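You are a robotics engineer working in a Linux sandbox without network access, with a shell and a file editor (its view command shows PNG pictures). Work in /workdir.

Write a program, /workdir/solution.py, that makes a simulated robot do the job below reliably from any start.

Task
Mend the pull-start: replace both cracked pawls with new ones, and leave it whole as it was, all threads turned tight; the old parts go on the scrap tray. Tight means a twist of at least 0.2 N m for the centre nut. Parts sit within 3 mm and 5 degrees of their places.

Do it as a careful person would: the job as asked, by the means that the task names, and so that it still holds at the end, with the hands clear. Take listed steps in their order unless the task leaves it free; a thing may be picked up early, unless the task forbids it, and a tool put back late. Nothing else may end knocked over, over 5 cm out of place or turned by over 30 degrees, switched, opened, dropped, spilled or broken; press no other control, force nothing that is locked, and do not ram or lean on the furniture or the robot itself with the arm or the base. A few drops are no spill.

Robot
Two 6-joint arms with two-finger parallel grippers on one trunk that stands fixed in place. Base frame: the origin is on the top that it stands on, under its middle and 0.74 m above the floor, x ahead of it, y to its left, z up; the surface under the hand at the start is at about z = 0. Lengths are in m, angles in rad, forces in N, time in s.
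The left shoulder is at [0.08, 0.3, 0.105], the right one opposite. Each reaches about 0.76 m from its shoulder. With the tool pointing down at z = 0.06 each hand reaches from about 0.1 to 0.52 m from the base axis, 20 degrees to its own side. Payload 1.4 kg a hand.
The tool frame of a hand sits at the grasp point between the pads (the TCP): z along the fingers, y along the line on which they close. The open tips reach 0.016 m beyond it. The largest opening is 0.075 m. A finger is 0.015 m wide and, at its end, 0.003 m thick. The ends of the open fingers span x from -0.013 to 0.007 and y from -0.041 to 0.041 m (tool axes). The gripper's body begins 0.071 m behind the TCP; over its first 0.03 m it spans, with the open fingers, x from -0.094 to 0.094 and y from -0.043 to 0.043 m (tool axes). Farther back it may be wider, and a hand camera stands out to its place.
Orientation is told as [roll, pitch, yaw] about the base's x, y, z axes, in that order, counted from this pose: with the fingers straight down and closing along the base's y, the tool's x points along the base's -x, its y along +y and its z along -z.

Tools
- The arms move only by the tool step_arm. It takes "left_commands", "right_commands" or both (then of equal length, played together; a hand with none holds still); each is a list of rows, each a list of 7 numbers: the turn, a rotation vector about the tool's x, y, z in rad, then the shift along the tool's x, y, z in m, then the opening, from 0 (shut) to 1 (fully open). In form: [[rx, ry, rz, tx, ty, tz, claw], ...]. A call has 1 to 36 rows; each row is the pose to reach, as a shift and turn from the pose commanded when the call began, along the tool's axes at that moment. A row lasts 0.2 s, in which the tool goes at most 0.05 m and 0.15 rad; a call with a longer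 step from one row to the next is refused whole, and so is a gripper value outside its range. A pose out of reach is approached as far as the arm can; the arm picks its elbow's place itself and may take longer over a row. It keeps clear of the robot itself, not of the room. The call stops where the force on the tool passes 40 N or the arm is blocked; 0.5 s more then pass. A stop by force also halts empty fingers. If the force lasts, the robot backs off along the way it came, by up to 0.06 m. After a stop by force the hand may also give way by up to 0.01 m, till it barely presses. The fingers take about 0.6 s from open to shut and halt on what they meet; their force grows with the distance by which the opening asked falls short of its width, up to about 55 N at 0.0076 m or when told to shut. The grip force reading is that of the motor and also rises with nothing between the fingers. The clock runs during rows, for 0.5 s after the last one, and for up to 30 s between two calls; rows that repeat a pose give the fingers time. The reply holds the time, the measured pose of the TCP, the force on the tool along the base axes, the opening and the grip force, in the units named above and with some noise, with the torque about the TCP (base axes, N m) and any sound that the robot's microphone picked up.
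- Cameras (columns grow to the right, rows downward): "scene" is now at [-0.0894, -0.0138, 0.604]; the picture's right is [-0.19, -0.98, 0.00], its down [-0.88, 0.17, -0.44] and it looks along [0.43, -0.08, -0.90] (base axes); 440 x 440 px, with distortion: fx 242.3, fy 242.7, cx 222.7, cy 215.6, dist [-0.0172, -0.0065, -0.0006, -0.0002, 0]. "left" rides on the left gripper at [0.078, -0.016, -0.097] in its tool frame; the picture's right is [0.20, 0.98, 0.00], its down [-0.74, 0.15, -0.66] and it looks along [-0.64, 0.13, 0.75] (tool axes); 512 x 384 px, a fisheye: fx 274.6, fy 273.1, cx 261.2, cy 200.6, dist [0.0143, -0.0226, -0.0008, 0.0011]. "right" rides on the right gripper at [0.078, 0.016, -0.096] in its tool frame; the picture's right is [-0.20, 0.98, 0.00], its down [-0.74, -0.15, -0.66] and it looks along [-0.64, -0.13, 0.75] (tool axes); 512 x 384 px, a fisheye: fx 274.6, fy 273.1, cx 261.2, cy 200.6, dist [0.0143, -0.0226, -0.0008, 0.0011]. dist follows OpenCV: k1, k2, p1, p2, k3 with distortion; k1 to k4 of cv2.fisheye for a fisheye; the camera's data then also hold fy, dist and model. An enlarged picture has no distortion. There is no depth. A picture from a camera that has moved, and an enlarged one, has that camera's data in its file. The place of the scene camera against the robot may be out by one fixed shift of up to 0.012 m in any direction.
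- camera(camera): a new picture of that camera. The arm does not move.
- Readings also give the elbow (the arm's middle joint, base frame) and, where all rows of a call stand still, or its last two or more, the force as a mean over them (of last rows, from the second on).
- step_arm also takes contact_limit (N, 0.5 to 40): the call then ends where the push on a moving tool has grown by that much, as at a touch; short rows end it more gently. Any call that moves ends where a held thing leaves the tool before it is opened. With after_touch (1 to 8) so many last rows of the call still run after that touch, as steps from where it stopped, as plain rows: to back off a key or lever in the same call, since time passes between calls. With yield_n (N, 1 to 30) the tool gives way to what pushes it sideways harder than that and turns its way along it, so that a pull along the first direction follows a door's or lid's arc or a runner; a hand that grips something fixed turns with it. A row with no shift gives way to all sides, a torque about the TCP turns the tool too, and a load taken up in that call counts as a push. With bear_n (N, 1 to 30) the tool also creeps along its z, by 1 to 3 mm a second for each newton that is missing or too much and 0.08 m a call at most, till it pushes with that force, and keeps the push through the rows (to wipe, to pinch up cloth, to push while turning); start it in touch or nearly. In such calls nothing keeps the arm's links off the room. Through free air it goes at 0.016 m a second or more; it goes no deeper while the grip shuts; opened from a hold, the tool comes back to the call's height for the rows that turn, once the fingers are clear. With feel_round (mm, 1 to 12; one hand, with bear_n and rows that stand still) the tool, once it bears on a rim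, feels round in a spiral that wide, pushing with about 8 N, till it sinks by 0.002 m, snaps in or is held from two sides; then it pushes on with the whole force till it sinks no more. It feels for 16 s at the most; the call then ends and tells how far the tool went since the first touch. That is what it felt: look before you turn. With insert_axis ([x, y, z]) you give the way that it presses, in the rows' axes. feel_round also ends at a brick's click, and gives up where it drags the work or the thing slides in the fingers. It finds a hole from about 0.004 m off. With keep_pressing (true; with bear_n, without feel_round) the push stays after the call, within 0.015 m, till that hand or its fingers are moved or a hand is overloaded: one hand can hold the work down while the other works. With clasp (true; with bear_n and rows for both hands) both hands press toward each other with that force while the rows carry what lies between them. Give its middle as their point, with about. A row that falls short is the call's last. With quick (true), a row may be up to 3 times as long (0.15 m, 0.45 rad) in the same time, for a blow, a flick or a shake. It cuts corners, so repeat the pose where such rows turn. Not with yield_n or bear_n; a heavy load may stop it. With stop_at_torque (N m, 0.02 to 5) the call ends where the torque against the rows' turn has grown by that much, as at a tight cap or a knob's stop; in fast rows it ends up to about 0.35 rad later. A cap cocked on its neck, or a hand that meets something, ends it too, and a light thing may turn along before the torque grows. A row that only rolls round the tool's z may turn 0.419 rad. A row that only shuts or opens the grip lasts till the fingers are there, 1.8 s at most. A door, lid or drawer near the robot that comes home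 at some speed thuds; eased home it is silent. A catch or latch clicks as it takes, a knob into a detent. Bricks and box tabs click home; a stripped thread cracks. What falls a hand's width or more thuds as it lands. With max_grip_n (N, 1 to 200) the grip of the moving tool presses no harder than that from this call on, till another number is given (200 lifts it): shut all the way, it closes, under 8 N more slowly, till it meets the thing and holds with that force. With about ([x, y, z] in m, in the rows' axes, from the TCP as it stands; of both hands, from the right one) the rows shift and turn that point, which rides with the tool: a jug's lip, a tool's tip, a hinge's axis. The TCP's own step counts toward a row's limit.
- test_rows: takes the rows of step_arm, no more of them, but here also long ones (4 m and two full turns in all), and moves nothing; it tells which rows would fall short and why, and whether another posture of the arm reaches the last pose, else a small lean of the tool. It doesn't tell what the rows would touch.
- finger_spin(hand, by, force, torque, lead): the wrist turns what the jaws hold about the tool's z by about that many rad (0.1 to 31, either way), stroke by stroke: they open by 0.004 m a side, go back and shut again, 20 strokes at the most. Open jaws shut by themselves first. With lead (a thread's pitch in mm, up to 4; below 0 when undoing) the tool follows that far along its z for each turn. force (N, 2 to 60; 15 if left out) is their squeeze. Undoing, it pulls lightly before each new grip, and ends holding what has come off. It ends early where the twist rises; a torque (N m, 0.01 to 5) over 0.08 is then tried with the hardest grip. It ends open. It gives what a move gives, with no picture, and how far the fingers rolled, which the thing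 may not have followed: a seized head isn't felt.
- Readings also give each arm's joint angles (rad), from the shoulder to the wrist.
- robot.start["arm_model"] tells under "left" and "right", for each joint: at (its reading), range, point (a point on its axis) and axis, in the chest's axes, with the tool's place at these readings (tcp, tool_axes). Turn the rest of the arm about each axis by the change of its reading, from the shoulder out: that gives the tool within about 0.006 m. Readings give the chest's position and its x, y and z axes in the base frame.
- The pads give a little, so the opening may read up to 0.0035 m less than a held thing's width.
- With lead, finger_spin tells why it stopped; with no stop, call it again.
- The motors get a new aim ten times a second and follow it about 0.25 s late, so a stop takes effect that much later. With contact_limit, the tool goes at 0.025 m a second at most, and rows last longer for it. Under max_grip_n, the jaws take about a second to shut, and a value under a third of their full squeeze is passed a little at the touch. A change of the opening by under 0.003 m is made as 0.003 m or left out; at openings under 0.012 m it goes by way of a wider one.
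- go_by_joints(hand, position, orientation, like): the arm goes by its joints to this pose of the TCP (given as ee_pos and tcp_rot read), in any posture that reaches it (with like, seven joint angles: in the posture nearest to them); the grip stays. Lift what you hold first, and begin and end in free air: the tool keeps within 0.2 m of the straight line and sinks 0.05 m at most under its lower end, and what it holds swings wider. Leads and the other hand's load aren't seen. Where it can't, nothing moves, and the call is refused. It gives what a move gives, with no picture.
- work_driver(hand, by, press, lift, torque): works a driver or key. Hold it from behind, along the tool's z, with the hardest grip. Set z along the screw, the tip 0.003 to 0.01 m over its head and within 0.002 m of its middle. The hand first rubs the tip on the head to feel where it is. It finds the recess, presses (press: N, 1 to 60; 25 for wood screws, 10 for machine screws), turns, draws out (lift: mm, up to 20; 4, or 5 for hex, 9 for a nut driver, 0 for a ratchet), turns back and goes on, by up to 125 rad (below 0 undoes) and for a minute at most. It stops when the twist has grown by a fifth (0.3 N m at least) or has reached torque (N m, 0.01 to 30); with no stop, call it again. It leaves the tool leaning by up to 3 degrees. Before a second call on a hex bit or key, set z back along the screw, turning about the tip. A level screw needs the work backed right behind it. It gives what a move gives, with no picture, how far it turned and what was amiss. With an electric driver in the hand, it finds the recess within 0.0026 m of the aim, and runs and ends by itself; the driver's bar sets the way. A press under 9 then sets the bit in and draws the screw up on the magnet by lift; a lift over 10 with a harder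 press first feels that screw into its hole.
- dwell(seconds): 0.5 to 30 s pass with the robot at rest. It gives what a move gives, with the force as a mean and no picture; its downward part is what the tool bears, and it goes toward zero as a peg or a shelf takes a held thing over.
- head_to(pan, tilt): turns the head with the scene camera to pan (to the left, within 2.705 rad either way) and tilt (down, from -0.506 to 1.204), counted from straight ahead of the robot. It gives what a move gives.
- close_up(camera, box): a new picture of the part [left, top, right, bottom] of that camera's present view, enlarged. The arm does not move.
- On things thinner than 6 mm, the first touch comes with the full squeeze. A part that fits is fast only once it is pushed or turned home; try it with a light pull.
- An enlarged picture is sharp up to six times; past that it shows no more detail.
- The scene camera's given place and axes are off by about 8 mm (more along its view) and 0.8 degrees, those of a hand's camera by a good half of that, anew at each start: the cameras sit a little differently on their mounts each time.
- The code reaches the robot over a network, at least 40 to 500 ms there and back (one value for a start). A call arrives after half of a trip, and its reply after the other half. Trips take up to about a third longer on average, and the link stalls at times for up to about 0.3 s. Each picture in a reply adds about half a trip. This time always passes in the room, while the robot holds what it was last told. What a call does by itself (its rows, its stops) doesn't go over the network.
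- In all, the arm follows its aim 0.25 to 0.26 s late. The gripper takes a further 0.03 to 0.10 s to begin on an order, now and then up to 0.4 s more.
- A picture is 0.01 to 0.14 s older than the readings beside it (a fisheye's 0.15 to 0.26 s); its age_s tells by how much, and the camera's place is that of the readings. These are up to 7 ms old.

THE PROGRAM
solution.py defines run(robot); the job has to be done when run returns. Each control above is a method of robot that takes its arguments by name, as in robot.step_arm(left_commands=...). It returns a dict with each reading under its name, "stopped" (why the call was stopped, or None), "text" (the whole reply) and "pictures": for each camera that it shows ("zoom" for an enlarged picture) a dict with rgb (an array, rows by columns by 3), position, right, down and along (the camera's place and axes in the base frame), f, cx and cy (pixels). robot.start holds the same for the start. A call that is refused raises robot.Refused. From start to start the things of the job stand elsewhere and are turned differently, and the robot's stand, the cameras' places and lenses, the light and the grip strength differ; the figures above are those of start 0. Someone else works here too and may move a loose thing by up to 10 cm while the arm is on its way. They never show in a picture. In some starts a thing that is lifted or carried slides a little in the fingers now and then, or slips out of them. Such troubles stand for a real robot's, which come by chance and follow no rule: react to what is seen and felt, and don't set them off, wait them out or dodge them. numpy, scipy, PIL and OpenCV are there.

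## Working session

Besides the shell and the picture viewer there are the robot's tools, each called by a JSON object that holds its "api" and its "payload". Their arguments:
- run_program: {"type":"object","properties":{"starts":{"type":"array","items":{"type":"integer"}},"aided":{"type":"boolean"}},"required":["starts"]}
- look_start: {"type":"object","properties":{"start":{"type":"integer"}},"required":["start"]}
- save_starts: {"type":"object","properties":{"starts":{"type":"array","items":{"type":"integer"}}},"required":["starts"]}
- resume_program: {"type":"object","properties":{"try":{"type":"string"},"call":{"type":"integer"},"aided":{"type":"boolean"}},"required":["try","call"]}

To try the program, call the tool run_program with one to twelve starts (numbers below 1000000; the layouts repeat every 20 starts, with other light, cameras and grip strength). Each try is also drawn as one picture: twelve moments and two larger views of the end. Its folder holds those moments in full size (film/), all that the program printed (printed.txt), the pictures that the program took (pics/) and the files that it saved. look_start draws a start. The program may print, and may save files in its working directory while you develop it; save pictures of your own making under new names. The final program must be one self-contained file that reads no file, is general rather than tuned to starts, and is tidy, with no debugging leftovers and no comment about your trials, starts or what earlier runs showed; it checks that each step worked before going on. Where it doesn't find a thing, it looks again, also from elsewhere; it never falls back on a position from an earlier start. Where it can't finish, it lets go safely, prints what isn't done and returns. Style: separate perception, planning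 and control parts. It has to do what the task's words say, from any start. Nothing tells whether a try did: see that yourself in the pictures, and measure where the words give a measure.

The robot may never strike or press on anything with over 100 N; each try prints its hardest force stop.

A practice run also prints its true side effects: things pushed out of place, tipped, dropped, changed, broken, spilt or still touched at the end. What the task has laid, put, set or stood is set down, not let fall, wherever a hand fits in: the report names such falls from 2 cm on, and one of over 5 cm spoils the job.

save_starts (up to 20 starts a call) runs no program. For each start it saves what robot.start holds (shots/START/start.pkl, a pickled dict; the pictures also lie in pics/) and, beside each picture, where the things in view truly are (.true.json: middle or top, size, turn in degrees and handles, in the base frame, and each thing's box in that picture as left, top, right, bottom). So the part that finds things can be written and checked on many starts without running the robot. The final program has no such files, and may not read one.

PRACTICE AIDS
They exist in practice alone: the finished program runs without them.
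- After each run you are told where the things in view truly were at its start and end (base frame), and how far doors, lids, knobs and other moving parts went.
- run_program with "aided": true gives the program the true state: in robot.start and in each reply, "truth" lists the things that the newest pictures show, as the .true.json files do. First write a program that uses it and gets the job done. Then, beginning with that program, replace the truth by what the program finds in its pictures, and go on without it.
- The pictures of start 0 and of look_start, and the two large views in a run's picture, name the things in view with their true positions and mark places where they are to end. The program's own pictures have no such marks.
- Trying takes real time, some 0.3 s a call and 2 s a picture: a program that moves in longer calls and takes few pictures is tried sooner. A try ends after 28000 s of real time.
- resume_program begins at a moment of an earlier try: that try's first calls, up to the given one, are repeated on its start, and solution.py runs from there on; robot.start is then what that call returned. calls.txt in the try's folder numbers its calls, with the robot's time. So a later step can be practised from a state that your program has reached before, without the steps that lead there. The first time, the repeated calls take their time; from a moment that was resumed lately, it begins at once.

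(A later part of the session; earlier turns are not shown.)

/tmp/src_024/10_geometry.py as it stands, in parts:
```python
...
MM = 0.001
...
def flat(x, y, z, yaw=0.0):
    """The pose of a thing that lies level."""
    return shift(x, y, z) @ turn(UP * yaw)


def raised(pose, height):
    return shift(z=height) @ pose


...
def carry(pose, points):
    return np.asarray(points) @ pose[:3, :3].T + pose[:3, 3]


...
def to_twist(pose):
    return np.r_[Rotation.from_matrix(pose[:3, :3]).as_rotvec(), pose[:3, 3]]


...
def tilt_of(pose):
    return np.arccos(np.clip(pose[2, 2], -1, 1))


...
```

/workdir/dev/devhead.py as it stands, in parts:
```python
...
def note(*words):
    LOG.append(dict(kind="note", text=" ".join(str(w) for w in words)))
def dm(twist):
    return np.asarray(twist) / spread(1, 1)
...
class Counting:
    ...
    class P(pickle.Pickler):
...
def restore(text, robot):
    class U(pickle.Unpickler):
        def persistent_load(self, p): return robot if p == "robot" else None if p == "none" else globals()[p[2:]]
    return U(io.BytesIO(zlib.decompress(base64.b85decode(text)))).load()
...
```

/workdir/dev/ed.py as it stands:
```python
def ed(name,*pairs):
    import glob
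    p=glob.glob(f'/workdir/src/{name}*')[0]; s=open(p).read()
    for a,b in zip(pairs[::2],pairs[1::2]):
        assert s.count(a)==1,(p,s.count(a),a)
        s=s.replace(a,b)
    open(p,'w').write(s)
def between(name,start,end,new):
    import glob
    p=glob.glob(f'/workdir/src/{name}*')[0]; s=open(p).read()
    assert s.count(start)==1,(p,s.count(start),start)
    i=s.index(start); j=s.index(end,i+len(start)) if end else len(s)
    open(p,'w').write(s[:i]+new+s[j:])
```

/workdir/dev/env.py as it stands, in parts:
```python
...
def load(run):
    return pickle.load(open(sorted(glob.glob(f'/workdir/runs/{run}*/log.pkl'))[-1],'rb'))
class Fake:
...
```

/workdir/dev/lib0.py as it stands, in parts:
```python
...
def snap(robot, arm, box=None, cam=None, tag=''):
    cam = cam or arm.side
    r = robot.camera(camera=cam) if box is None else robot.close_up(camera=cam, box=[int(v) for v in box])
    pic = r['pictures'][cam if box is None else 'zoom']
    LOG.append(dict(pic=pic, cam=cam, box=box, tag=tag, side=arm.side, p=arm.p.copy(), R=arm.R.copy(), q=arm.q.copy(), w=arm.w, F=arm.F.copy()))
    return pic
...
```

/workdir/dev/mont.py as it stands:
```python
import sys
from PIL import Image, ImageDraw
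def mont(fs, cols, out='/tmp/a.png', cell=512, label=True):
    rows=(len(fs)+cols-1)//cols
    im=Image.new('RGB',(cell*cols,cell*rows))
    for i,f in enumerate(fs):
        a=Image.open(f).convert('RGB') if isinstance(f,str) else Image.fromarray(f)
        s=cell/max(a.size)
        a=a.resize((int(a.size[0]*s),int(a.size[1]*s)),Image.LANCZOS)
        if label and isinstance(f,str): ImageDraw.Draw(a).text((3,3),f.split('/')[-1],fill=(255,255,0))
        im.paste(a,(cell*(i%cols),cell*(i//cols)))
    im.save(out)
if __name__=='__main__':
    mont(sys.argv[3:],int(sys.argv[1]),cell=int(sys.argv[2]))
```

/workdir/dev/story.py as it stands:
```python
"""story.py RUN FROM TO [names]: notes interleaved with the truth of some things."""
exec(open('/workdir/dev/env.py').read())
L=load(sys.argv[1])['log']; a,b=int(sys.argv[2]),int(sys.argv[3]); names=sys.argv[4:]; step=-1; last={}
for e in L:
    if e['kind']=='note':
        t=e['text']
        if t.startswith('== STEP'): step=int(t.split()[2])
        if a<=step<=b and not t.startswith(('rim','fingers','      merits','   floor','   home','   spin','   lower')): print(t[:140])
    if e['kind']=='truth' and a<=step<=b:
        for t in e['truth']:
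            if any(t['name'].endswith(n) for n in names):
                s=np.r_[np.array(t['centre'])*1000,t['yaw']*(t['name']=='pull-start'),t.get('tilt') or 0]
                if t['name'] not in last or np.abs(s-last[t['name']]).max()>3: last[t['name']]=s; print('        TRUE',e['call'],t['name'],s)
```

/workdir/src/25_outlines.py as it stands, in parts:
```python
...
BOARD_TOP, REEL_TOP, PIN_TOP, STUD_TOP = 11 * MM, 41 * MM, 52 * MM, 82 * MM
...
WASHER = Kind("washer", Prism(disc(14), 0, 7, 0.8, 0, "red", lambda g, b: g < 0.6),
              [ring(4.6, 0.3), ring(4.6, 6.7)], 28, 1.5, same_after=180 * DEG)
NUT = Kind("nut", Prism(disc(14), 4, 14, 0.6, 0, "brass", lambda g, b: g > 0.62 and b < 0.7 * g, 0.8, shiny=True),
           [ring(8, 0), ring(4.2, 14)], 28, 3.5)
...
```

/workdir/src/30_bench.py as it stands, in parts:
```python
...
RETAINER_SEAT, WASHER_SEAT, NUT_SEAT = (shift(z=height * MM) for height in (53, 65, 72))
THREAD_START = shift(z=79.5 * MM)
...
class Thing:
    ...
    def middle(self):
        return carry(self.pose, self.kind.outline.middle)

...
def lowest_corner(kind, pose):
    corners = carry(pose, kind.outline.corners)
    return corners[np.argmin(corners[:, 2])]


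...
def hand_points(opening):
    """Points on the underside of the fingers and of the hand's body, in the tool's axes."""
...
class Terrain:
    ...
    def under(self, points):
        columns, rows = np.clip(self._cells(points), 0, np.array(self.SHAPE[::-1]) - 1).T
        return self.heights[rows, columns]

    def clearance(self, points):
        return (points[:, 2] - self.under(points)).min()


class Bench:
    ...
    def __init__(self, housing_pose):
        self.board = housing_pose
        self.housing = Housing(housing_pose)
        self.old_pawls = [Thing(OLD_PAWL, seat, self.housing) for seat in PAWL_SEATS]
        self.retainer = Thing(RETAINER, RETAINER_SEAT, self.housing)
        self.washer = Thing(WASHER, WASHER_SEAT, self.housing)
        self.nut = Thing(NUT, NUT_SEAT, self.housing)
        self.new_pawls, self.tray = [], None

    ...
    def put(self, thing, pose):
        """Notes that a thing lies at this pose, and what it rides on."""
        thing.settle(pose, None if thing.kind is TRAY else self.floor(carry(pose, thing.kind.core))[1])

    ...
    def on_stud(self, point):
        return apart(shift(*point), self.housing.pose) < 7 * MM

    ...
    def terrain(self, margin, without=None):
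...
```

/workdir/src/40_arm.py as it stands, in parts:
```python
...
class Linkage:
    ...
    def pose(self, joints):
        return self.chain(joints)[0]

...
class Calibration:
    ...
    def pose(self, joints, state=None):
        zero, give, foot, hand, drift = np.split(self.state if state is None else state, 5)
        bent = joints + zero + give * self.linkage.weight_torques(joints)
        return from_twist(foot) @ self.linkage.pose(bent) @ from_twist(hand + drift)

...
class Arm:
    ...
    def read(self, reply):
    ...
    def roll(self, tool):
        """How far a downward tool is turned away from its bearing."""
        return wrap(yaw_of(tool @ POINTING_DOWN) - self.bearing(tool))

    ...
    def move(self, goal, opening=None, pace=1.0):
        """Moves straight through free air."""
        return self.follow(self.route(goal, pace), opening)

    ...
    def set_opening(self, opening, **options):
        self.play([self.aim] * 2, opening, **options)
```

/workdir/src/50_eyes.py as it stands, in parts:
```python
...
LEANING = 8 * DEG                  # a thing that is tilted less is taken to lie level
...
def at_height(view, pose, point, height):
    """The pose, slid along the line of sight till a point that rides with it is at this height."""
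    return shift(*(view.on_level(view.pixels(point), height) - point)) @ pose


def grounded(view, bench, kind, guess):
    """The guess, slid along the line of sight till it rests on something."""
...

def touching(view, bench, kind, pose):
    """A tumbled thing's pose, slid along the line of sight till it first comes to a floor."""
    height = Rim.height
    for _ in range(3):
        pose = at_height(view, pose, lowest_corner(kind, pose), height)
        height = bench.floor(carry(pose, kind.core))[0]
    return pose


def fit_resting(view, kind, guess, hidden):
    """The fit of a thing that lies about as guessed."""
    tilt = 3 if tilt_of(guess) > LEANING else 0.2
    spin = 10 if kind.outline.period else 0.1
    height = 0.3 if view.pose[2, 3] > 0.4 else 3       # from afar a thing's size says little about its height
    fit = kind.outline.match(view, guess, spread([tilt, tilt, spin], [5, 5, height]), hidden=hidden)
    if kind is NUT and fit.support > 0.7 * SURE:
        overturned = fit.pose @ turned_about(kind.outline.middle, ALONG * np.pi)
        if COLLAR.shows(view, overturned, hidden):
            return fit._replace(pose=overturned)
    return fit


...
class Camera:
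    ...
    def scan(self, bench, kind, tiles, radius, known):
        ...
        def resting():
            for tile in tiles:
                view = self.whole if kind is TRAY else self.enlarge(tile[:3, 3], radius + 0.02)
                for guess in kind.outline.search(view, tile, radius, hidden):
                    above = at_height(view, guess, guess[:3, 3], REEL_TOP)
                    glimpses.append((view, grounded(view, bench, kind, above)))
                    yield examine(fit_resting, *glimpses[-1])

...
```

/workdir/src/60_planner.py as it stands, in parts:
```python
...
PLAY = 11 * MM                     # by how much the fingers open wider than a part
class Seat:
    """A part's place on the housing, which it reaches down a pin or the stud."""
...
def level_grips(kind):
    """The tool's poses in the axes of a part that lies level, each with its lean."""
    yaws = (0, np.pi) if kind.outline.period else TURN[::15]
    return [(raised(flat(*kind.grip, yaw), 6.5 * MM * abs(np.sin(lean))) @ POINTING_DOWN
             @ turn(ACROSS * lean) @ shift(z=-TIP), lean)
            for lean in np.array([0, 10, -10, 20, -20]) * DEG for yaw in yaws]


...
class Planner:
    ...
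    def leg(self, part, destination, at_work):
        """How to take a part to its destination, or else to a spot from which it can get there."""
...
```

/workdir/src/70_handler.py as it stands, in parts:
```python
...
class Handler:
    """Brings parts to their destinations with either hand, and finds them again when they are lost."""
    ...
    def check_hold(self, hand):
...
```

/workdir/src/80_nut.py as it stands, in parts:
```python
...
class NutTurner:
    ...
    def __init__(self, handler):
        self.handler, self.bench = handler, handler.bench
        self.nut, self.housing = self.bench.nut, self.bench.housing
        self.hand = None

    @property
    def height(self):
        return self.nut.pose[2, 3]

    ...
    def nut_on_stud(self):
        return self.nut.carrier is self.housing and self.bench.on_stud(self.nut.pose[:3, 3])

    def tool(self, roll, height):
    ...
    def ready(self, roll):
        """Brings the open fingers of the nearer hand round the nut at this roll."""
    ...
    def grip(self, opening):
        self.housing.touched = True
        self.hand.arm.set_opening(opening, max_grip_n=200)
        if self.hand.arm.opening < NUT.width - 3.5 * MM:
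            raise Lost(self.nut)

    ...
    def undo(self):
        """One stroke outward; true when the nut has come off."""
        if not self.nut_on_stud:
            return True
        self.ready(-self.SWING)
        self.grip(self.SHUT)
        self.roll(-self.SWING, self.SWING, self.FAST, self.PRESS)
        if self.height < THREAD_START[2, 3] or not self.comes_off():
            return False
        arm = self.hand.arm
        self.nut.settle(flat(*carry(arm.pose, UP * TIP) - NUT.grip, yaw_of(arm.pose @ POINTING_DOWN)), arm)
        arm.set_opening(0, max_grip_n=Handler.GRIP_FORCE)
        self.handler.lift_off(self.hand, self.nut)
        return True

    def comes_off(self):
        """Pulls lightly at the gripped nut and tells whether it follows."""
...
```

```bash
cd /workdir; python3 dev/story.py 031_start303 10 10 washer | cut -c1-170 | grep -v "tumbled washer" | tail -40; ls runs/031_start303 runs/031_start303/film; cat dev/env.py; cat dev/mock.py | head -80
```

```text
        TRUE 295 friction washer [365. 193.  14.  -0.   0.]
locate washer [ 0.   -0.28 -0.    1.34  1.66  0.21] 1.0 0
grip washer 25.8 [-0.06 -0.07  0.35 -0.58  0.51  0.34]
        TRUE 301 friction washer [322.  76.  59.  -0.   0.]
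DROP washer 9 [317.74  51.65  90.59]
LOST washer
survey [-0.17 -0.61 -0.57] True
scan scene washer fit_resting [  0.01  -0.16  -0.37 337.71  78.93  41.16] 0.52
scan scene washer fit_tumbled [ -0.03  -0.66   0.   325.64  76.27  56.  ] 0.88
scan scene washer fit_tumbled [   1.95   11.52    0.    375.31 -136.34    6.66] 0.3
LOST washer
survey [-0.15 -0.4  -0.52] True
scan scene washer fit_resting [  0.01  -0.17  -0.37 337.81  78.98  41.16] 0.5
scan scene washer fit_tumbled [ -0.05  -0.6    0.   325.29  76.2   56.61] 0.87
scan scene washer fit_tumbled [  -5.42  -11.75    0.    394.46 -105.99   -8.33] 0.45
scan scene washer fit_tumbled [   0.22   42.6     0.    369.6  -122.36   20.65] 0.38
LOST washer
survey [-0.17 -0.61 -0.57] True
scan scene washer fit_resting [  0.01  -0.16  -0.37 337.7   78.93  41.16] 0.51
scan scene washer fit_tumbled [ -0.05  -0.63   0.   325.35  76.2   56.37] 0.88
scan scene washer fit_tumbled [  -0.82   89.86    0.    386.23 -202.58    0.64] 0.42
scan scene washer fit_tumbled [   4.66   89.54    0.    379.69 -105.19    4.19] 0.42
scan left washer fit_resting [ -0.05  -0.03  -0.1  327.48  77.53  55.4 ] 0.88
scan left washer fit_resting [ -0.38   0.08  -0.1  334.31  85.87  40.63] 0.45
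scan left washer fit_tumbled [  0.05  -0.4    0.   325.97  75.99  57.32] 0.84
survey [-0.2   0.01 -0.94] False
scan scene washer fit_resting [  0.    -0.16  -0.37 338.37  79.12  41.15] 0.47
scan scene washer fit_tumbled [ -0.1   -0.58   0.   325.27  75.94  57.04] 0.85
scan scene washer fit_tumbled [  -0.33   41.68    0.    376.3  -155.71   16.4 ] 0.36
scan scene washer fit_tumbled [   8.08  -89.31    0.    368.54 -102.31   28.39] 0.36
scan scene washer fit_tumbled [  -0.41   89.84    0.    385.26 -147.13   -2.87] 0.26
survey [-0.19 -1.58 -1.07] False
scan scene washer fit_resting [  0.02   0.03  -0.37 339.42  78.53  41.02] 0.47
scan scene washer fit_tumbled [ -0.05  -0.67   0.   324.21  75.96  56.29] 0.88
Traceback (most recent call last):
  File "solution.py", line 2426, in run
    step()
    ~~~~^^
  File "solution.py", line 2367, in <lambda
== END call 380 t 849.7 01:28:44
runs/031_start303:
calls.txt
film
film.png
log.pkl
notes.txt
pics
printed.txt
solution.py

runs/031_start303/film:
00_0s.png
01_33s.png
02_84s.png
03_141s.png
04_197s.png
05_293s.png
06_469s.png
07_522s.png
08_590s.png
09_671s.png
10_785s.png
11_856s.png
import sys,glob; sys.path.insert(0,'/workdir/dev')
import build
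exec(compile(build.source(),'src','exec'))
from mont import mont
def load(run):
    return pickle.load(open(sorted(glob.glob(f'/workdir/runs/{run}*/log.pkl'))[-1],'rb'))
class Fake:
    def __init__(s,start): s.start=start
def overlay(view,outline,pose,hidden=None,gamma=0.7,scale=1,img=None,col=(255,0,255)):
    if img is None: img=cv2.resize((255*(view.rgb/255)**gamma).astype(np.uint8),None,fx=scale,fy=scale,interpolation=cv2.INTER_CUBIC)
    e=outline.visible(view,pose,hidden)
    for p in view.pixels(e.points,pose): cv2.circle(img,tuple(int(round(v*16)) for v in (p+.5)*scale-.5),10,col,-1,cv2.LINE_AA,4)
    return img
def rectify(view,pose,xs,ys,res=0.1e-3,gamma=0.7,grid=None):
    X,Y=np.meshgrid(np.arange(xs[0],xs[1],res),np.arange(ys[1],ys[0],-res))
    P=view.pixels(np.stack([X,Y,0*X],-1),pose).astype(np.float32)
    img=cv2.remap((255*(view.rgb/255)**gamma).astype(np.uint8),P[...,0],P[...,1],cv2.INTER_CUBIC)
    if grid:
        for gx in np.arange(np.ceil(xs[0]/grid)*grid,xs[1],grid):
            for gy in np.arange(np.ceil(ys[0]/grid)*grid,ys[1],grid):
                cv2.circle(img,(int(round((gx-xs[0])/res)),int(round((ys[1]-gy)/res))),2 if abs(gx)>1e-9 and abs(gy)>1e-9 else 3,(0,255,255),-1)
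    return img
def views(run):
    return [(unpack(e['view']),e) for e in load(run)['log'] if e['kind']=='view']
"""Kinematic stand-in: no pictures, no contact.  Checks planning, row limits and control flow."""
exec(open('/workdir/dev/env.py').read())
import json
class Refused(Exception): pass
class Mock:
    Refused=Refused
    def __init__(s,n):
        s.start=pickle.load(open(f'/workdir/shots/{n}/start.pkl','rb')); s.T=json.load(open(glob.glob(f'/workdir/shots/{n}/pics/*scene*.true.json')[0]))
        s.T=s.T if isinstance(s.T,list) else s.T['things']
        s.arms={k:Arm(Fake(s.start),k) for k in ('left','right')}; s.q={k:a.joints.copy() for k,a in s.arms.items()}; s.w={k:0.075 for k in s.q}; s.t=0; s.low=9; s.job=None; s.strokes=0; s.worst=(9,None)
    def step_arm(s,quick=False,stop_at_torque=None,max_grip_n=None,**cmd):
        (key,rows),=cmd.items(); side=key.split('_')[0]; L=s.arms[side].linkage; p0=L.pose(s.q[side]); prev=p0; stopped=None
        assert 1<=len(rows)<=36
        b=s.job.bench
        for r in rows:
            p=p0@from_twist(np.array(r[:6])); d=to_twist(inverse(prev)@p); k=3 if quick else 1
            if np.linalg.norm(d[:3])>0.15*k or np.linalg.norm(d[3:])>0.05*k or not 0<=r[6]<=1: raise Refused(f'row {dm(d)}')
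            q=L.solve(p,s.q[side]); assert q is not None and L.margin(q)>-1e-3,(q,); s.q[side]=q; prev=p; s.t+=0.2
        s.t+=0.8; w=rows[-1][6]*0.075
        tool=s.job.arms[side=='right'].calibration.pose(s.q[side]); M=0
        if b:
            tip=carry(tool,(0,0,TIP))
            for th in b.things:
                if th.kind.width and np.linalg.norm(carry(th.pose,th.kind.core)-tip)<0.007 or th.carrier is s.job.arms[side=='right']: w=max(w,th.width-0.001)
            if abs(apart(shift(*tip),b.housing.pose)-0.0833)<0.003 and abs(tip[2]-0.0206)<0.003: w=max(w,0.0205)
            if s.job.handler and s.job.handler.helper: s.strokes+=1; M=max(0,s.strokes-25)*0.05
        s.w[side]=w; out=dict(time_s=s.t,stopped=stopped,text='')
        for k in s.q:
            p=s.arms[k].linkage.pose(s.q[k]); out[k+'_ee_pos']=p[:3,3]; out[k+'_tcp_rot']=Rotation.from_matrix((p@POINTING_DOWN)[:3,:3]).as_euler('xyz')
            out[k+'_joint angles']=np.insert(s.q[k],2,0); out[k+'_grip_width']=s.w[k]; out[k+'_ft_force']=np.zeros(3); out[k+'_moment']=np.array([0,0,M])
        return out
def truth(s,name): return [flat(t['centre'][0],t['centre'][1],t['foot_top_z'][0],t['yaw']*DEG) if not t['tilt'] else s.job.bench.resting(NEW_PAWL,np.array(t['centre'])+[0.0015,0,0],t['yaw']*DEG) for t in s.T if name in t['name']]
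Head.find_housing=lambda s: flat(*truth(M,'centre nut')[0][:2,3],0)
Head.find=lambda s,bench,kind,near,known: iter(truth(M,'tray' if kind is TRAY else 'white'))
Hand.look=lambda s: True
Hand.find_fingers=lambda *a: True
Hand.take=Hand.enlarge=lambda *a: None
def _loc(s,t): s.bench.put(t,t.pose)
Hand.locate=_loc
Hand.measure_held=lambda s,p: True
NutTurner.measure=lambda s: None
NutTurner.comes_off=lambda s: s.nut.pose[2,3]>0.0795
_init=Job.__init__
def init(s,r): _init(s,r); M.job=s
Job.__init__=init
_ai=Arm.__init__
def ai(s,*a): _ai(s,*a); s.lead*=0.05
Arm.__init__=ai
dump=lambda r:None
if sys.argv[1]=='chaos':
    sys.argv.pop(1); exec(open('/workdir/exp/chaos.py').read()); _find=Head.find; R2=np.random.default_rng(1)
    def find(s,bench,kind,near,known):
        if M.job.handler is None: return _find(s,bench,kind,near,known)
        p=near@turned_about(kind.core,ALONG*np.pi/2*R2.choice([1,-1]) if kind is NEW_PAWL else ACROSS*(0 if kind is OLD_PAWL else 0.35 if kind is RETAINER else 0.7))
        c=lowest_corner(kind,p); return iter([raised(p,bench.floor(c)[0]-c[2])])
    Head.find=find
    _so=Arm.set_opening
    def so(s,o,**k):
        _so(s,o,**k)
        if sys._getframe(1).f_code.co_name=='travel': s.opening=o
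    Arm.set_opening=so
for n in map(int,sys.argv[1:]):
    M=Mock(n); LOG.clear(); globals().get('DROPS',{}).clear(); t=time.process_time(); R=Counting(M); run(R)
    print(n,'sim',round(M.t),'calls',R.calls,'cpu',round(time.process_time()-t),' '.join(''.join(w[0] for w in e['text'].split()[1:2])+e['text'].split('[')[0].split()[-3][0].upper()+e['text'].split('[')[0].split()[-2]+('' if 'True' in e['text'] else '~') for e in LOG if e['kind']=='note' and e['text'].startswith('leg')))
    if len(sys.argv)==2: print('\n'.join(e['text'] for e in LOG if e['kind']=='note' and not e['text'].startswith(('   home','roll','   lower'))))
```

```bash
cd /workdir; cat dev/devhead.py; cat dev/build.py; cat exp/chaos.py; cat dev/ed.py; tail -22 runs/031_start303/notes.txt | cut -c1-160
```

```text
import pickle, time
np.set_printoptions(precision=2, suppress=True, linewidth=220)
LOG = []
def record(kind, **fields):
    LOG.append(dict(kind=kind, **fields))
def note(*words):
    LOG.append(dict(kind="note", text=" ".join(str(w) for w in words)))
def dm(twist):
    return np.asarray(twist) / spread(1, 1)
def dump(robot):
    pickle.dump(dict(log=LOG, start=dict(robot.start)), open("log.pkl", "wb"))
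    open("notes.txt", "w").write("\n".join(e["text"] for e in LOG if e["kind"] == "note") + "\n")
def pack(view):
    return dict(rgb=view.rgb.astype(np.uint8), f=view.focal[0], fy=view.focal[1], cx=view.centre[0] + 0.5, cy=view.centre[1] + 0.5, model=view.model,
                dist=view.dist, right=view.told_pose[:3, 0], down=view.told_pose[:3, 1], along=view.told_pose[:3, 2], position=view.told_pose[:3, 3], pose=view.pose.copy())
def unpack(p):
    view = View(p); view.pose = p["pose"].copy(); return view

import io, base64, zlib
RESUME = None
STOP_AFTER = 99
SKIP = ()
class Counting:
    def __init__(self, robot, calls=0):
        self._robot, self.calls, self.start, self.Refused, self.t = robot, calls, robot.start, robot.Refused, 0
    def __getattr__(self, name):
        method = getattr(self._robot, name)
        def call(**options):
            self.calls += 1
            try:
                reply = method(**options)
            except self.Refused as e:
                note("REFUSED", name, str(e)[:300]); raise
            self.t = reply.get("time_s", self.t)
            extra = [l[:200] for l in reply.get("text", "").split("\n") if l and not l.startswith(("left", "right", "chest", "head", "time", "stops so far", "stopped in"))]
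            if name == "step_arm" and (extra or reply.get("stopped")): note("TEXT", self.calls, reply.get("stopped"), extra)
            if "truth" in reply: record("truth", call=self.calls, truth=reply["truth"])
            return reply
        return call
def snapshot(job):
    names = {id(v): k for k, v in globals().items() if isinstance(v, (type, tuple, Kind)) and k.isidentifier()}
    class P(pickle.Pickler):
        def persistent_id(self, o):
            if isinstance(o, Counting): return "robot"
            if isinstance(o, View) or (isinstance(o, dict) and "text" in o): return "none"
            if id(o) in names and (isinstance(o, Kind) or isinstance(o, type) and o.__module__ == Kind.__module__): return "g:" + names[id(o)]
    f = io.BytesIO(); P(f, 2).dump(job); return base64.b85encode(zlib.compress(f.getvalue())).decode()
def restore(text, robot):
    class U(pickle.Unpickler):
        def persistent_load(self, p): return robot if p == "robot" else None if p == "none" else globals()[p[2:]]
    return U(io.BytesIO(zlib.decompress(base64.b85decode(text)))).load()
def resumed(job, robot):
    return (job, 0) if RESUME is None else (restore(RESUME[1], robot), RESUME[0])
def skip(job, number, first, name):
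    if number < first or number > STOP_AFTER or number in SKIP: return True
    robot = job.head.robot
    note("== STEP", number, name, "call", robot.calls, "t", robot.t, time.strftime("%H:%M:%S"))
    try: record("snapshot", number=number, call=robot.calls, state=snapshot(job))
    except Exception as e: note("no snapshot", repr(e))
    dump(robot)
    return False
"""build.py [experiment.py] | build.py --final"""
import sys,glob,re
def source(dev=True,upto='99'):
    parts=[open(f).read() for f in sorted(glob.glob('/workdir/src/*.py')) if f.split('/')[-1][:2]<=upto]
    if dev: parts.insert(1,open('/workdir/dev/devhead.py').read())
    s=''.join(parts)
    if not dev: s=''.join(l for l in s.splitlines(True) if not l.rstrip().endswith('# DEV'))
    return s
if __name__=='__main__':
    args=sys.argv[1:]
    if '--final' in args: s=source(False)
    else:
        s=source(); calls=0
        if '--resume' in args:
            i=args.index('--resume'); run,step=args[i+1],int(args[i+2]); del args[i:i+3]
            import pickle
            snap=[e for e in pickle.load(open(f'/workdir/runs/{run}/log.pkl','rb'))['log'] if e['kind']=='snapshot' and e['number']==step][0]
            s=s.replace('    job = Job(robot)\n','    job = None\n')+f"\nRESUME = ({step}, {snap['state']!r})\n"; calls=snap['call']; print('resume',run,'at call',calls)
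        s+=''.join('\n\n'+open(f).read() for f in args)
        s+=f"""

_run = run
def run(robot):
    robot = Counting(robot, {calls})
    try:
        _run(robot)
    finally:
        note("== END call", robot.calls, "t", robot.t, time.strftime("%H:%M:%S"))
        dump(robot)
"""
    compile(s,'solution.py','exec'); open('/workdir/solution.py','w').write(s); print(len(s.splitlines()),'lines')
STOP_AFTER = 11
_travel = Handler.travel
DROPS = {}
def travel(self, hand, goal, opening=None):
    global RNG
    if "RNG" not in globals(): RNG = np.random.default_rng(int(hand.arm.robot.start["pictures"]["scene"]["rgb"].sum()))
    part, arm = self.load(hand), hand.arm
    key = (id(part), self.bench.new_pawls[0].carrier is self.bench.housing)
    if part is not None and key not in DROPS and part.width == part.kind.width:
        DROPS[key] = True
        if RNG.random() < 0.5:
            aims = arm.led(self.planner.way(arm, goal, part, opening))[0]
            k = min(int(RNG.integers(1, 10)), len(aims) - 1); aims = (aims + aims[-1:] * 3)[:k + 3]
            wide = (part.width + 0.006) / FULL_OPENING
            robot = arm.robot
            class Opening:
                Refused = robot.Refused
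                def step_arm(s, **options):
                    for row in options[arm.side + "_commands"][-3:]: row[6] = wide
                    return robot.step_arm(**options)
            arm.robot = Opening()
            try: arm.play(aims)
            finally: arm.robot = robot
            arm.claw = wide
            note("DROP", part.kind.name, k, part.middle / MM)
            arm.move(raised(arm.pose, 0.02)); arm.set_opening(0)
            self.check_hold(hand)
    return _travel(self, hand, goal, opening)
Handler.travel = travel
def ed(name,*pairs):
    import glob
    p=glob.glob(f'/workdir/src/{name}*')[0]; s=open(p).read()
    for a,b in zip(pairs[::2],pairs[1::2]):
        assert s.count(a)==1,(p,s.count(a),a)
        s=s.replace(a,b)
    open(p,'w').write(s)
def between(name,start,end,new):
    import glob
    p=glob.glob(f'/workdir/src/{name}*')[0]; s=open(p).read()
    assert s.count(start)==1,(p,s.count(start),start)
    i=s.index(start); j=s.index(end,i+len(start)) if end else len(s)
    open(p,'w').write(s[:i]+new+s[j:])
   tumbled washer 0.0 0 [ 182.02 -299.24    8.71]
Traceback (most recent call last):
  File "solution.py", line 2426, in run
    step()
    ~~~~^^
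  File "solution.py", line 2367, in <lambda>
    ("fit the washer", lambda: self.fit(self.bench.washer, WASHER_SEAT, STUD_TOP)),
                               ~~~~~~~~^^^^^^^^^^^^^^^^^^^^^^^^^^^^^^^^^^^^^^^^^^
  File "solution.py", line 2402, in fit
    self.handler.bring(part, Seat(self.bench, local, post_top))
    ~~~~~~~~~~~~~~~~~~^^^^^^^^^^^^^^^^^^^^^^^^^^^^^^^^^^^^^^^^^
  File "solution.py", line 1995, in bring
    self.persist(one_leg, 24)
    ~~~~~~~~~~~~^^^^^^^^^^^^^
  File "solution.py", line 1970, in persist
    self.find_again(lost)
    ~~~~~~~~~~~~~~~^^^^^^
  File "solution.py", line 1938, in find_again
    raise Trouble(f"the {thing.kind.name} is not to be found where a hand can take it")
<run_path>.Trouble: the washer is not to be found where a hand can take it

== END call 380 t 849.7 01:28:44
```

```bash
cd /workdir; cat > /tmp/t303.py <<'E'
exec(open('/workdir/dev/env.py').read())
D=load('031_start303'); snap=[e for e in D['log'] if e['kind']=='snapshot' and e['number']==10][0]
import __main__
import sys; sys.modules['<run_path>']=__main__
job=restore(snap['state'],Fake(D['start']))
b=job.bench; P=job.handler.planner
print('retainer',dm(to_twist(b.retainer.pose)), b.retainer.middle/MM,'housing',dm(to_twist(b.housing.pose)))
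for z in (56,56.6,55.4,57.3):
    b.put(b.washer, flat(0.3256,0.0763,z*MM))
    t=b.terrain(2*MM,without=b.washer)
    cl=[t.clearance(carry(b.washer.pose@g,hand_points(WASHER.width+PLAY)))/MM for g,_ in level_grips(WASHER)]
    print(z,np.round(cl[:24],1), t.under(b.washer.middle[None]))
    try: l=P.leg(b.washer,Seat(b,WASHER_SEAT,STUD_TOP),None); print(l.ease,l.final)
    except Lost: print('lost')
E
python3 /tmp/t303.py
```

```text
retainer [  0.17  -0.25  -0.1  318.98  52.26  53.46] [318.98  52.26  54.66] housing [  0.     0.    -0.1  319.55  51.84   0.  ]
56 [-24.5   2.7   2.7  -8.  -24.5 -12.5   2.7 -24.5 -23.5   2.7   2.7  -7.2 -24.5 -11.4   1.9 -24.5 -24.2   2.9   2.9 -16.4 -23.5  -3.8   2.9 -22.2] [0.05]
0.18527158446278244 True
56.6 [-23.9   3.3   3.3  -7.4 -23.9 -11.9   3.3 -23.9 -22.9   3.3   3.3  -6.6 -23.9 -10.8   2.5 -23.9 -23.6   3.5   3.5 -15.8 -22.9  -3.2   3.5 -21.6] [0.05]
0.18527158446278244 True
55.4 [-25.1   2.1   2.1  -8.6 -25.1 -13.1   2.1 -25.1 -24.1   2.1   2.1  -7.8 -25.1 -12.    1.3 -25.1 -24.8   2.3   2.3 -17.  -24.1  -4.4   2.3 -22.8] [0.05]
0.18527158446278244 True
57.3 [-23.2   4.    4.   -6.7 -23.2 -11.2   4.  -23.2 -22.2   4.    4.   -5.9 -23.2 -10.1   3.2 -23.2 -22.9   4.2   4.2 -15.1 -22.2  -2.5   4.2 -20.9] [0.05]
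0.18527158446278244 True
```

```bash
cd /workdir; cat > /tmp/e1.py <<'E'
exec(open('/workdir/dev/ed.py').read())
ed('80','''        self.hand = None

    @property
    def height''','''        self.hand = None
        self.loose = False             # whether the nut followed the last pull

    @property
    def height''',
'''        return self.nut.carrier is self.housing and self.bench.on_stud(self.nut.pose[:3, 3])
''','''        pose = self.nut.pose
        return self.nut.carrier is self.housing and self.bench.on_stud(pose[:3, 3]) and tilt_of(pose) < LEANING
''',
'''        """One stroke outward; true when the nut has come off."""
        if not self.nut_on_stud:
            return True
        self.ready(-self.SWING)
        self.grip(self.SHUT)
        self.roll(-self.SWING, self.SWING, self.FAST, self.PRESS)
        if self.height < THREAD_START[2, 3] or not self.comes_off():
            return False
''','''        """One stroke outward, unless the nut only rests on the stud; true when it has come off."""
        if not self.nut_on_stud:
            return True
        self.ready(0 if self.loose else -self.SWING)
        self.grip(self.SHUT)
        if not self.loose:
            self.roll(-self.SWING, self.SWING, self.FAST, self.PRESS)
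        self.loose = (self.loose or self.height >= THREAD_START[2, 3]) and self.comes_off()
        if not self.loose:
            return False
''')
between('50','def touching(','def fit_resting','''def touching(view, bench, kind, pose):
    """A thing's pose, slid down the line of sight till it first comes to a floor."""
    foot = lowest_corner(kind, pose)
    for height in np.arange(60, -2, -2) * MM:
        floor = bench.floor(carry(at_height(view, pose, foot, height), kind.core))[0]
        if floor >= height:
            break
    return at_height(view, pose, foot, floor)


''')
ed('50','''                    above = at_height(view, guess, guess[:3, 3], REEL_TOP)
                    glimpses.append((view, grounded(view, bench, kind, above)))
''','''                    glimpses.append((view, grounded(view, bench, kind, touching(view, bench, kind, guess))))
''')
E
python3 /tmp/e1.py; ls dev exp; cat src/20_view.py | sed -n 1,110p
```

```text
dev:
avg.py
ba1.py
ba2.py
build.py
cmp1.py
cmp2.py
devhead.py
ed.py
env.py
feas.py
fing1.py
fing2.py
fits.py
kin1.py
lib0.py
mock.py
mont.py
nutstate.py
parts1.py
story.py
tight.py
vis0.py
wire.py
wl.py

exp:
chaos.py
hold.py
nutflip.py
nutstate.py
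press.py
probe.py
relay.py
shove.py
stop1.py


# ---------------------------------------------------------------------------------------------
# Perception: pictures, and outlines fitted to them
# ---------------------------------------------------------------------------------------------

SHADES = {
    "green": lambda r, g, b: g - b,
    "brass": lambda r, g, b: np.min([g - b, 3 * r - 2 * g - b, 2.5 * g - r - 1.5 * b], 0).clip(0),
    "red": lambda r, g, b: r - g,
    "ruddy": lambda r, g, b: 150 * (r - g) / (r + g + 20),
    "brown": lambda r, g, b: 2 * np.minimum(r - g, g - b).clip(0),
    "light": lambda r, g, b: (r + g + b) / 3,
}


class View:
    """One picture with its lens, and the best known pose of its camera."""

    def __init__(self, picture):
        self.rgb = np.asarray(picture["rgb"], np.float32)
        self.size = np.array(self.rgb.shape[1::-1])
        self.focal = np.array([picture["f"], picture.get("fy", picture["f"])])
        self.centre = np.array([picture["cx"], picture["cy"]]) - 0.5
        self.model = picture.get("model")
        self.dist = np.array(picture.get("dist", np.zeros(5)), float)
        axes = np.array([picture["right"], picture["down"], picture["along"]]).T
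        self.told_pose = pose_of(square_up(axes), picture["position"])
        self.pose = self.told_pose
        self._shades = {"colour": self.rgb}

    def shade(self, name):
        if name not in self._shades:
            self._shades[name] = SHADES[name](*np.moveaxis(self.rgb, -1, 0))
        return self._shades[name]

    def blurred(self, name, width):
        if (name, width) not in self._shades:
            self._shades[name, width] = cv2.GaussianBlur(self.shade(name), (0, 0), width)
        return self._shades[name, width]

    def _bend(self, angle):
        return 1 + sum(k * angle ** (2 * n + 2) for n, k in enumerate(self.dist[:4]))

    def lens(self, points):
        """Pixels of points that are given in the camera's axes."""
        if self.model == "fisheye":
            off_axis = np.hypot(points[..., 0], points[..., 1]) + 1e-12
            angle = np.arctan2(off_axis, points[..., 2])
            plane = points[..., :2] * (angle * self._bend(angle) / off_axis)[..., None]
        else:
            plane = points[..., :2] / np.maximum(points[..., 2:], MM)
            if self.model == "radial":
                k1, k2, p1, p2, k3 = self.dist
                x, y = plane[..., 0], plane[..., 1]
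                r2 = x * x + y * y
                gain = 1 + r2 * (k1 + r2 * (k2 + r2 * k3))
                plane = np.stack([x * gain + 2 * p1 * x * y + p2 * (r2 + 2 * x * x),
                                  y * gain + p1 * (r2 + 2 * y * y) + 2 * p2 * x * y], -1)
        return plane * self.focal + self.centre

    def pixels(self, points, pose=np.eye(4)):
        return self.lens(carry(inverse(self.pose) @ pose, points))

    def rays(self, pixels):
        plane = (np.asarray(pixels, float) - self.centre) / self.focal
        if self.model == "fisheye":
            radius = np.linalg.norm(plane, axis=-1, keepdims=True) + 1e-12
            angle = radius
            for _ in range(8):
                angle = radius / self._bend(angle)
            rays = np.concatenate([plane * np.sin(angle) / radius, np.cos(angle)], -1)
        else:
            rays = np.concatenate([plane, np.ones_like(plane[..., :1])], -1)
            for _ in range(5):
                rays[..., :2] += plane - (self.lens(rays) - self.centre) / self.focal
        return unit(rays) @ self.pose[:3, :3].T

    def on_level(self, pixels, height):
        """The points at the given height that these pixels show."""
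        rays = self.rays(pixels)
        eye = self.pose[:3, 3]
        return eye + rays * (height - eye[2]) / np.minimum(rays[..., 2:], -0.02)

    def shows(self, pixels, margin=4):
        return np.all((pixels > margin) & (pixels < self.size - 1 - margin), axis=-1)

    def pixels_per_mm(self, pose):
        return self.focal[0] * MM / np.linalg.norm(pose[:3, 3] - self.pose[:3, 3])


def sample(image, pixels):
    grid = pixels.reshape(-1, pixels.shape[-2], 2).astype(np.float32)
    values = cv2.remap(image, grid[..., 0], grid[..., 1], cv2.INTER_LINEAR,
                       borderMode=cv2.BORDER_REPLICATE)
    return values.reshape(pixels.shape[:-1] + image.shape[2:])


# Points on a thing's edges, in its own axes.  Going outward the shade falls (sense 1), rises
# (sense -1) or changes either way (sense 0).
Edges = namedtuple("Edges", "points outward tangent sense")
# Support is the share of an outline that agrees with the picture, at these pixels.
Fit = namedtuple("Fit", "pose information support pixels", defaults=(None, None, 0.0, ()))


def join(*edges):
    return Edges(*(np.concatenate(field) for field in zip(*edges)))


def only(edges, chosen):
```

```bash
cd /workdir; cat dev/parts1.py | head -30; cat exp/shove.py; cat > exp/nutback.py <<'E'
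STOP_AFTER = 2
_lift_off = Handler.lift_off
DONE = []
def lift_off(self, hand, part):
    if part.kind is NUT and not DONE:
        DONE.append(1); arm = hand.arm
        arm.set_opening(part.width + 0.006); note("DROP nut"); arm.move(raised(arm.pose, 0.02)); arm.set_opening(0)
        self.check_hold(hand)
    return _lift_off(self, hand, part)
Handler.lift_off = lift_off
E
python3 dev/build.py exp/nutback.py; nproc; (python3 dev/mock.py 0 1 2 3 > /tmp/m1.txt 2>&1 &) ; sleep 1
```

```text
exec(open('/workdir/dev/env.py').read())
def pairs(run):
    V=views(run); out=[]
    for k in range(1,len(V)):
        if 'joints' not in V[k][1] and 'joints' in V[k-1][1]: out.append((V[k-1][0],V[k][0],V[k-1][1]))
    return out
def housing_in(w,e,guess):
    hid=behind_fingers(w.pose@inverse(e['mount']),e['opening'],w.pose[:3,3])
    best=max((RIM.fit(w,guess@turn([0,0,a*DEG]),spread(3,5),(9,6,4,2.5,1.5),hidden=hid) for a in (-4,0,4)),key=lambda f:f.count)
    return best.pose,hid
_back, _shoved = NutTurner.put_housing_back, []
def _shove(self):
    if _shoved: return _back(self)
    _shoved.append(1); board = self.bench.board
    way = int(abs(self.hand.arm.linkage.rest[1]) * 1000) % 3
    self.bench.board = board @ [flat(0.02, 0.06, 0, 0), flat(0.045, -0.02, 0, -35 * DEG), flat(-0.01, -0.05, 0, 10 * DEG)][way]
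    note("SHOVE", way)
    try: return _back(self)
    finally: self.bench.board = board
NutTurner.put_housing_back = _shove
2463 lines
2
```

{"api": "run_program", "payload": {"starts": [320,323,326,331], "aided": true}}

```text
start 320: the program ran to its end; ended at 169 s after 110 calls; force stops 0; side effects: none; picture: runs/032_start320/film.png
truly, at the start (base frame, m): white pawl middle [0.255, -0.03, 0.017], turned 138.0 degrees; white pawl middle [0.175, -0.058, 0.017], turned -99.0 degrees; pawl retainer middle [0.265, 0.1, 0.059], turned -90.0 degrees; centre nut middle [0.265, 0.1, 0.079], turned -90.0 degrees; cracked pawl middle [0.236, 0.086, 0.047], turned -105.0 degrees; cracked pawl middle [0.294, 0.114, 0.047], turned 75.0 degrees; scrap tray middle [0.405, -0.101, 0.024], turned -102.0 degrees; blue t-shirt middle [0.326, -0.417, 0.05], its own corners (two of the hem, then the upper outer ends) [[0.369, -0.318, 0.006], [0.35, -0.35, 0.005], [0.286, -0.32, 0.034], [0.301, -0.32, 0.008]], the middle of its top edge [0.305, -0.475, 0.082], 12% lying open; washing basket middle [0.32, -0.42, 0.045], turned 0.0 degrees; pull-start job board middle [0.3, 0.1, 0.005], turned -90.0 degrees; pull-start middle [0.291, 0.1, 0.046], turned -90.0 degrees; pull-start leaflet middle [0.576, 0.096, 0.133], turned -89.0 degrees
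truly, at the end (base frame, m): white pawl middle [0.255, -0.03, 0.017], turned 138.0 degrees; white pawl middle [0.175, -0.058, 0.017], turned -99.0 degrees; pawl retainer middle [0.265, 0.1, 0.059], turned -90.0 degrees; friction washer middle [0.265, 0.1, 0.068], turned -90.0 degrees; centre nut middle [0.27, 0.293, 0.018], turned 92.0 degrees; cracked pawl middle [0.236, 0.086, 0.047], turned -105.0 degrees; cracked pawl middle [0.294, 0.114, 0.047], turned 75.0 degrees; scrap tray middle [0.405, -0.101, 0.024], turned -102.0 degrees; blue t-shirt middle [0.326, -0.417, 0.05], its own corners (two of the hem, then the upper outer ends) [[0.369, -0.318, 0.006], [0.35, -0.35, 0.005], [0.286, -0.32, 0.034], [0.301, -0.32, 0.008]], the middle of its top edge [0.305, -0.475, 0.082], 12% lying open; washing basket middle [0.32, -0.42, 0.045], turned 0.0 degrees; pull-start middle [0.291, 0.1, 0.046], turned -90.0 degrees; pull-start job board middle [0.3, 0.1, 0.005], turned -90.0 degrees; pull-start leaflet middle [0.576, 0.096, 0.133], turned -89.0 degrees
The nut slipped out of the left hand.
Both pawls are replaced and the nut is tight.

start 323: the program ran to its end; ended at 197 s after 123 calls; force stops 0; side effects: none; picture: runs/032_start323/film.png
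truly, at the start (base frame, m): white pawl middle [0.308, -0.179, 0.017], turned -21.0 degrees; white pawl middle [0.211, -0.153, 0.017], turned 78.0 degrees; pawl retainer middle [0.315, 0.05, 0.059], turned -90.0 degrees; centre nut middle [0.315, 0.05, 0.079], turned -90.0 degrees; cracked pawl middle [0.286, 0.036, 0.047], turned -105.0 degrees; cracked pawl middle [0.344, 0.064, 0.047], turned 75.0 degrees; scrap tray middle [0.411, -0.147, 0.024], turned 95.0 degrees; blue t-shirt middle [0.376, -0.467, 0.05], its own corners (two of the hem, then the upper outer ends) [[0.419, -0.368, 0.006], [0.4, -0.4, 0.005], [0.336, -0.37, 0.034], [0.351, -0.37, 0.008]], the middle of its top edge [0.355, -0.525, 0.082], 12% lying open; washing basket middle [0.37, -0.47, 0.045], turned 0.0 degrees; pull-start middle [0.341, 0.05, 0.046], turned -90.0 degrees; pull-start job board middle [0.35, 0.05, 0.005], turned -90.0 degrees; pull-start leaflet middle [0.638, 0.019, 0.133], turned -90.0 degrees
truly, at the end (base frame, m): white pawl middle [0.308, -0.179, 0.017], turned -21.0 degrees; white pawl middle [0.211, -0.153, 0.017], turned 78.0 degrees; pawl retainer middle [0.315, 0.05, 0.059], turned -90.0 degrees; friction washer middle [0.315, 0.05, 0.068], turned -90.0 degrees; centre nut middle [0.318, 0.243, 0.018], turned -152.0 degrees; cracked pawl middle [0.286, 0.037, 0.047], turned -105.0 degrees; cracked pawl middle [0.343, 0.064, 0.047], turned 75.0 degrees; scrap tray middle [0.411, -0.147, 0.024], turned 95.0 degrees; blue t-shirt middle [0.376, -0.467, 0.05], its own corners (two of the hem, then the upper outer ends) [[0.419, -0.368, 0.006], [0.4, -0.4, 0.005], [0.336, -0.37, 0.034], [0.351, -0.37, 0.008]], the middle of its top edge [0.355, -0.525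, 0.082], 12% lying open; washing basket middle [0.37, -0.47, 0.045], turned 0.0 degrees; pull-start middle [0.34, 0.051, 0.046], turned -90.0 degrees; pull-start job board middle [0.35, 0.05, 0.005], turned -90.0 degrees; pull-start leaflet middle [0.638, 0.019, 0.133], turned -90.0 degrees
The nut slipped out of the left hand.
Both pawls are replaced and the nut is tight.

start 326: the program ran to its end; ended at 230 s after 125 calls; force stops 0; side effects: none; picture: runs/032_start326/film.png
truly, at the start (base frame, m): white pawl middle [0.149, -0.035, 0.017], turned 131.0 degrees; white pawl middle [0.305, -0.105, 0.017], turned 125.0 degrees; pawl retainer middle [0.265, 0.1, 0.059], turned -90.0 degrees; centre nut middle [0.265, 0.1, 0.079], turned -90.0 degrees; cracked pawl middle [0.236, 0.086, 0.047], turned -105.0 degrees; cracked pawl middle [0.294, 0.114, 0.047], turned 75.0 degrees; scrap tray middle [0.394, -0.098, 0.024], turned -80.0 degrees; blue t-shirt middle [0.326, -0.417, 0.05], its own corners (two of the hem, then the upper outer ends) [[0.369, -0.318, 0.006], [0.35, -0.35, 0.005], [0.286, -0.32, 0.034], [0.301, -0.32, 0.008]], the middle of its top edge [0.305, -0.475, 0.082], 12% lying open; washing basket middle [0.32, -0.42, 0.045], turned 0.0 degrees; pull-start job board middle [0.3, 0.1, 0.005], turned -90.0 degrees; pull-start middle [0.291, 0.1, 0.046], turned -90.0 degrees; pull-start leaflet middle [0.573, 0.065, 0.133], turned -89.0 degrees
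truly, at the end (base frame, m): white pawl middle [0.149, -0.035, 0.017], turned 131.0 degrees; white pawl middle [0.305, -0.105, 0.017], turned 125.0 degrees; pawl retainer middle [0.265, 0.1, 0.059], turned -90.0 degrees; friction washer middle [0.265, 0.1, 0.068], turned -90.0 degrees; centre nut middle [0.27, 0.292, 0.018], turned -39.0 degrees; cracked pawl middle [0.236, 0.086, 0.047], turned -105.0 degrees; cracked pawl middle [0.293, 0.113, 0.047], turned 75.0 degrees; scrap tray middle [0.394, -0.098, 0.024], turned -80.0 degrees; blue t-shirt middle [0.326, -0.417, 0.05], its own corners (two of the hem, then the upper outer ends) [[0.369, -0.318, 0.006], [0.35, -0.35, 0.005], [0.286, -0.32, 0.034], [0.301, -0.32, 0.008]], the middle of its top edge [0.305, -0.475, 0.082], 12% lying open; washing basket middle [0.32, -0.42, 0.045], turned 0.0 degrees; pull-start middle [0.291, 0.1, 0.046], turned -90.0 degrees; pull-start job board middle [0.3, 0.1, 0.005], turned -90.0 degrees; pull-start leaflet middle [0.573, 0.065, 0.133], turned -89.0 degrees
The nut slipped out of the left hand.
Both pawls are replaced and the nut is tight.

start 331: the program ran to its end; ended at 198 s after 122 calls; force stops 0; side effects: none; picture: runs/032_start331/film.png
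truly, at the start (base frame, m): white pawl middle [0.151, -0.099, 0.017], turned -76.0 degrees; white pawl middle [0.235, -0.103, 0.017], turned -39.0 degrees; pawl retainer middle [0.265, 0.1, 0.059], turned -90.0 degrees; centre nut middle [0.265, 0.1, 0.079], turned -90.0 degrees; cracked pawl middle [0.236, 0.086, 0.047], turned -105.0 degrees; cracked pawl middle [0.294, 0.114, 0.047], turned 75.0 degrees; scrap tray middle [0.411, -0.118, 0.024], turned -106.0 degrees; blue t-shirt middle [0.326, -0.417, 0.05], its own corners (two of the hem, then the upper outer ends) [[0.369, -0.318, 0.006], [0.35, -0.35, 0.005], [0.286, -0.32, 0.034], [0.301, -0.32, 0.008]], the middle of its top edge [0.305, -0.475, 0.082], 12% lying open; washing basket middle [0.32, -0.42, 0.045], turned 0.0 degrees; pull-start job board middle [0.3, 0.1, 0.005], turned -90.0 degrees; pull-start middle [0.291, 0.1, 0.046], turned -90.0 degrees; pull-start leaflet middle [0.58, 0.1, 0.133], turned -90.0 degrees
truly, at the end (base frame, m): white pawl middle [0.151, -0.099, 0.017], turned -76.0 degrees; white pawl middle [0.235, -0.103, 0.017], turned -39.0 degrees; pawl retainer middle [0.265, 0.1, 0.059], turned -90.0 degrees; friction washer middle [0.265, 0.1, 0.068], turned -90.0 degrees; centre nut middle [0.273, 0.291, 0.018], turned 92.0 degrees; cracked pawl middle [0.236, 0.086, 0.047], turned -105.0 degrees; cracked pawl middle [0.293, 0.114, 0.047], turned 75.0 degrees; scrap tray middle [0.411, -0.118, 0.024], turned -106.0 degrees; blue t-shirt middle [0.326, -0.417, 0.05], its own corners (two of the hem, then the upper outer ends) [[0.369, -0.318, 0.006], [0.35, -0.35, 0.005], [0.286, -0.32, 0.034], [0.301, -0.32, 0.008]], the middle of its top edge [0.305, -0.475, 0.082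], 12% lying open; washing basket middle [0.32, -0.42, 0.045], turned 0.0 degrees; pull-start middle [0.291, 0.1, 0.046], turned -90.0 degrees; pull-start job board middle [0.3, 0.1, 0.005], turned -90.0 degrees; pull-start leaflet middle [0.58, 0.1, 0.133], turned -90.0 degrees
The nut slipped out of the left hand.
Both pawls are replaced and the nut is tight.
```

```bash
cd /workdir; for r in runs/032*; do echo $r; grep -h "pull\|DROP\|LOST\|scan scene nut" $r/notes.txt | cut -c1-120; done; cat /tmp/m1.txt; grep -h "   pull" runs/0[23]*/notes.txt | awk '{print $2}' | sort -n | uniq -c | tr '\n' ' '
```

```text
runs/032_start320
   pull 4.0 [-0.5  0.6 -0.4]
DROP nut
LOST nut
scan scene nut fit_resting [  0.03  -0.07   0.   268.21  88.8   79.46] 0.92
   pull 3.6 [-0.5  0.1 -0.7]
runs/032_start323
   pull 2.8 [-0.2 -0.4 -0.5]
DROP nut
LOST nut
scan scene nut fit_resting [  0.02  -0.05  -0.   306.48  52.64  79.44] 1.0
   pull 0.9 [-2.8  1.8 -1.3]
   pull 3.2 [ 2.2 -1.4 -0.6]
runs/032_start326
   pull 2.6 [ 0.2  0.4 -2. ]
DROP nut
LOST nut
scan scene nut fit_resting [  0.06  -0.13  -0.   262.13  90.15  79.55] 0.91
   pull 2.8 [-0.8 -0.9 -0.3]
runs/032_start331
   pull 2.8 [-1.2  0.7 -1.9]
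DROP nut
LOST nut
scan scene nut fit_resting [  0.05  -0.07   0.   257.51 100.17  79.48] 0.92
   pull 4.2 [-1.3  1.2 -1.3]
Both pawls are replaced and the nut is tight.
0 sim 727 calls 263 cpu 25 wL0.26 rL0.29 cR0.15 cL0.18~ cR0.27 nL0.2~ nL0.2 nL0.28 rL0.29 wL0.26 nL0.22
Both pawls are replaced and the nut is tight.
1 sim 731 calls 264 cpu 25 wL0.26 rL0.29 cR0.15 cL0.18~ cR0.26 nL0.14 nR0.27~ nL0.25 rL0.29 wL0.26 nL0.22
Both pawls are replaced and the nut is tight.
2 sim 682 calls 246 cpu 23 wL0.27 rL0.29 cL0.21 cL0.16 nL0.26 nL0.21 rL0.29 wL0.27 nL0.23
Both pawls are replaced and the nut is tight.
3 sim 721 calls 258 cpu 30 wL0.23 rL0.23 cR0.15 cR0.12 nR0.15~ nL0.15 nR0.27~ nL0.26 rL0.23 wL0.23 nL0.23
      1 0.4       1 0.5       1 0.9       1 1.1       1 1.4       2 1.5       3 1.9       3 2.0       1 2.1       1 2.4       1 2.5       2 2.6       2 2.7       3 2.8       3 3.0       1 3.1       1 3.2       1 3.3       1 3.5       1 3.6       1 3.7       1 3.8       1 3.9       2 4.0       1 4.1       2 4.2       1 4.6       1 6.0       1 6.2 
```

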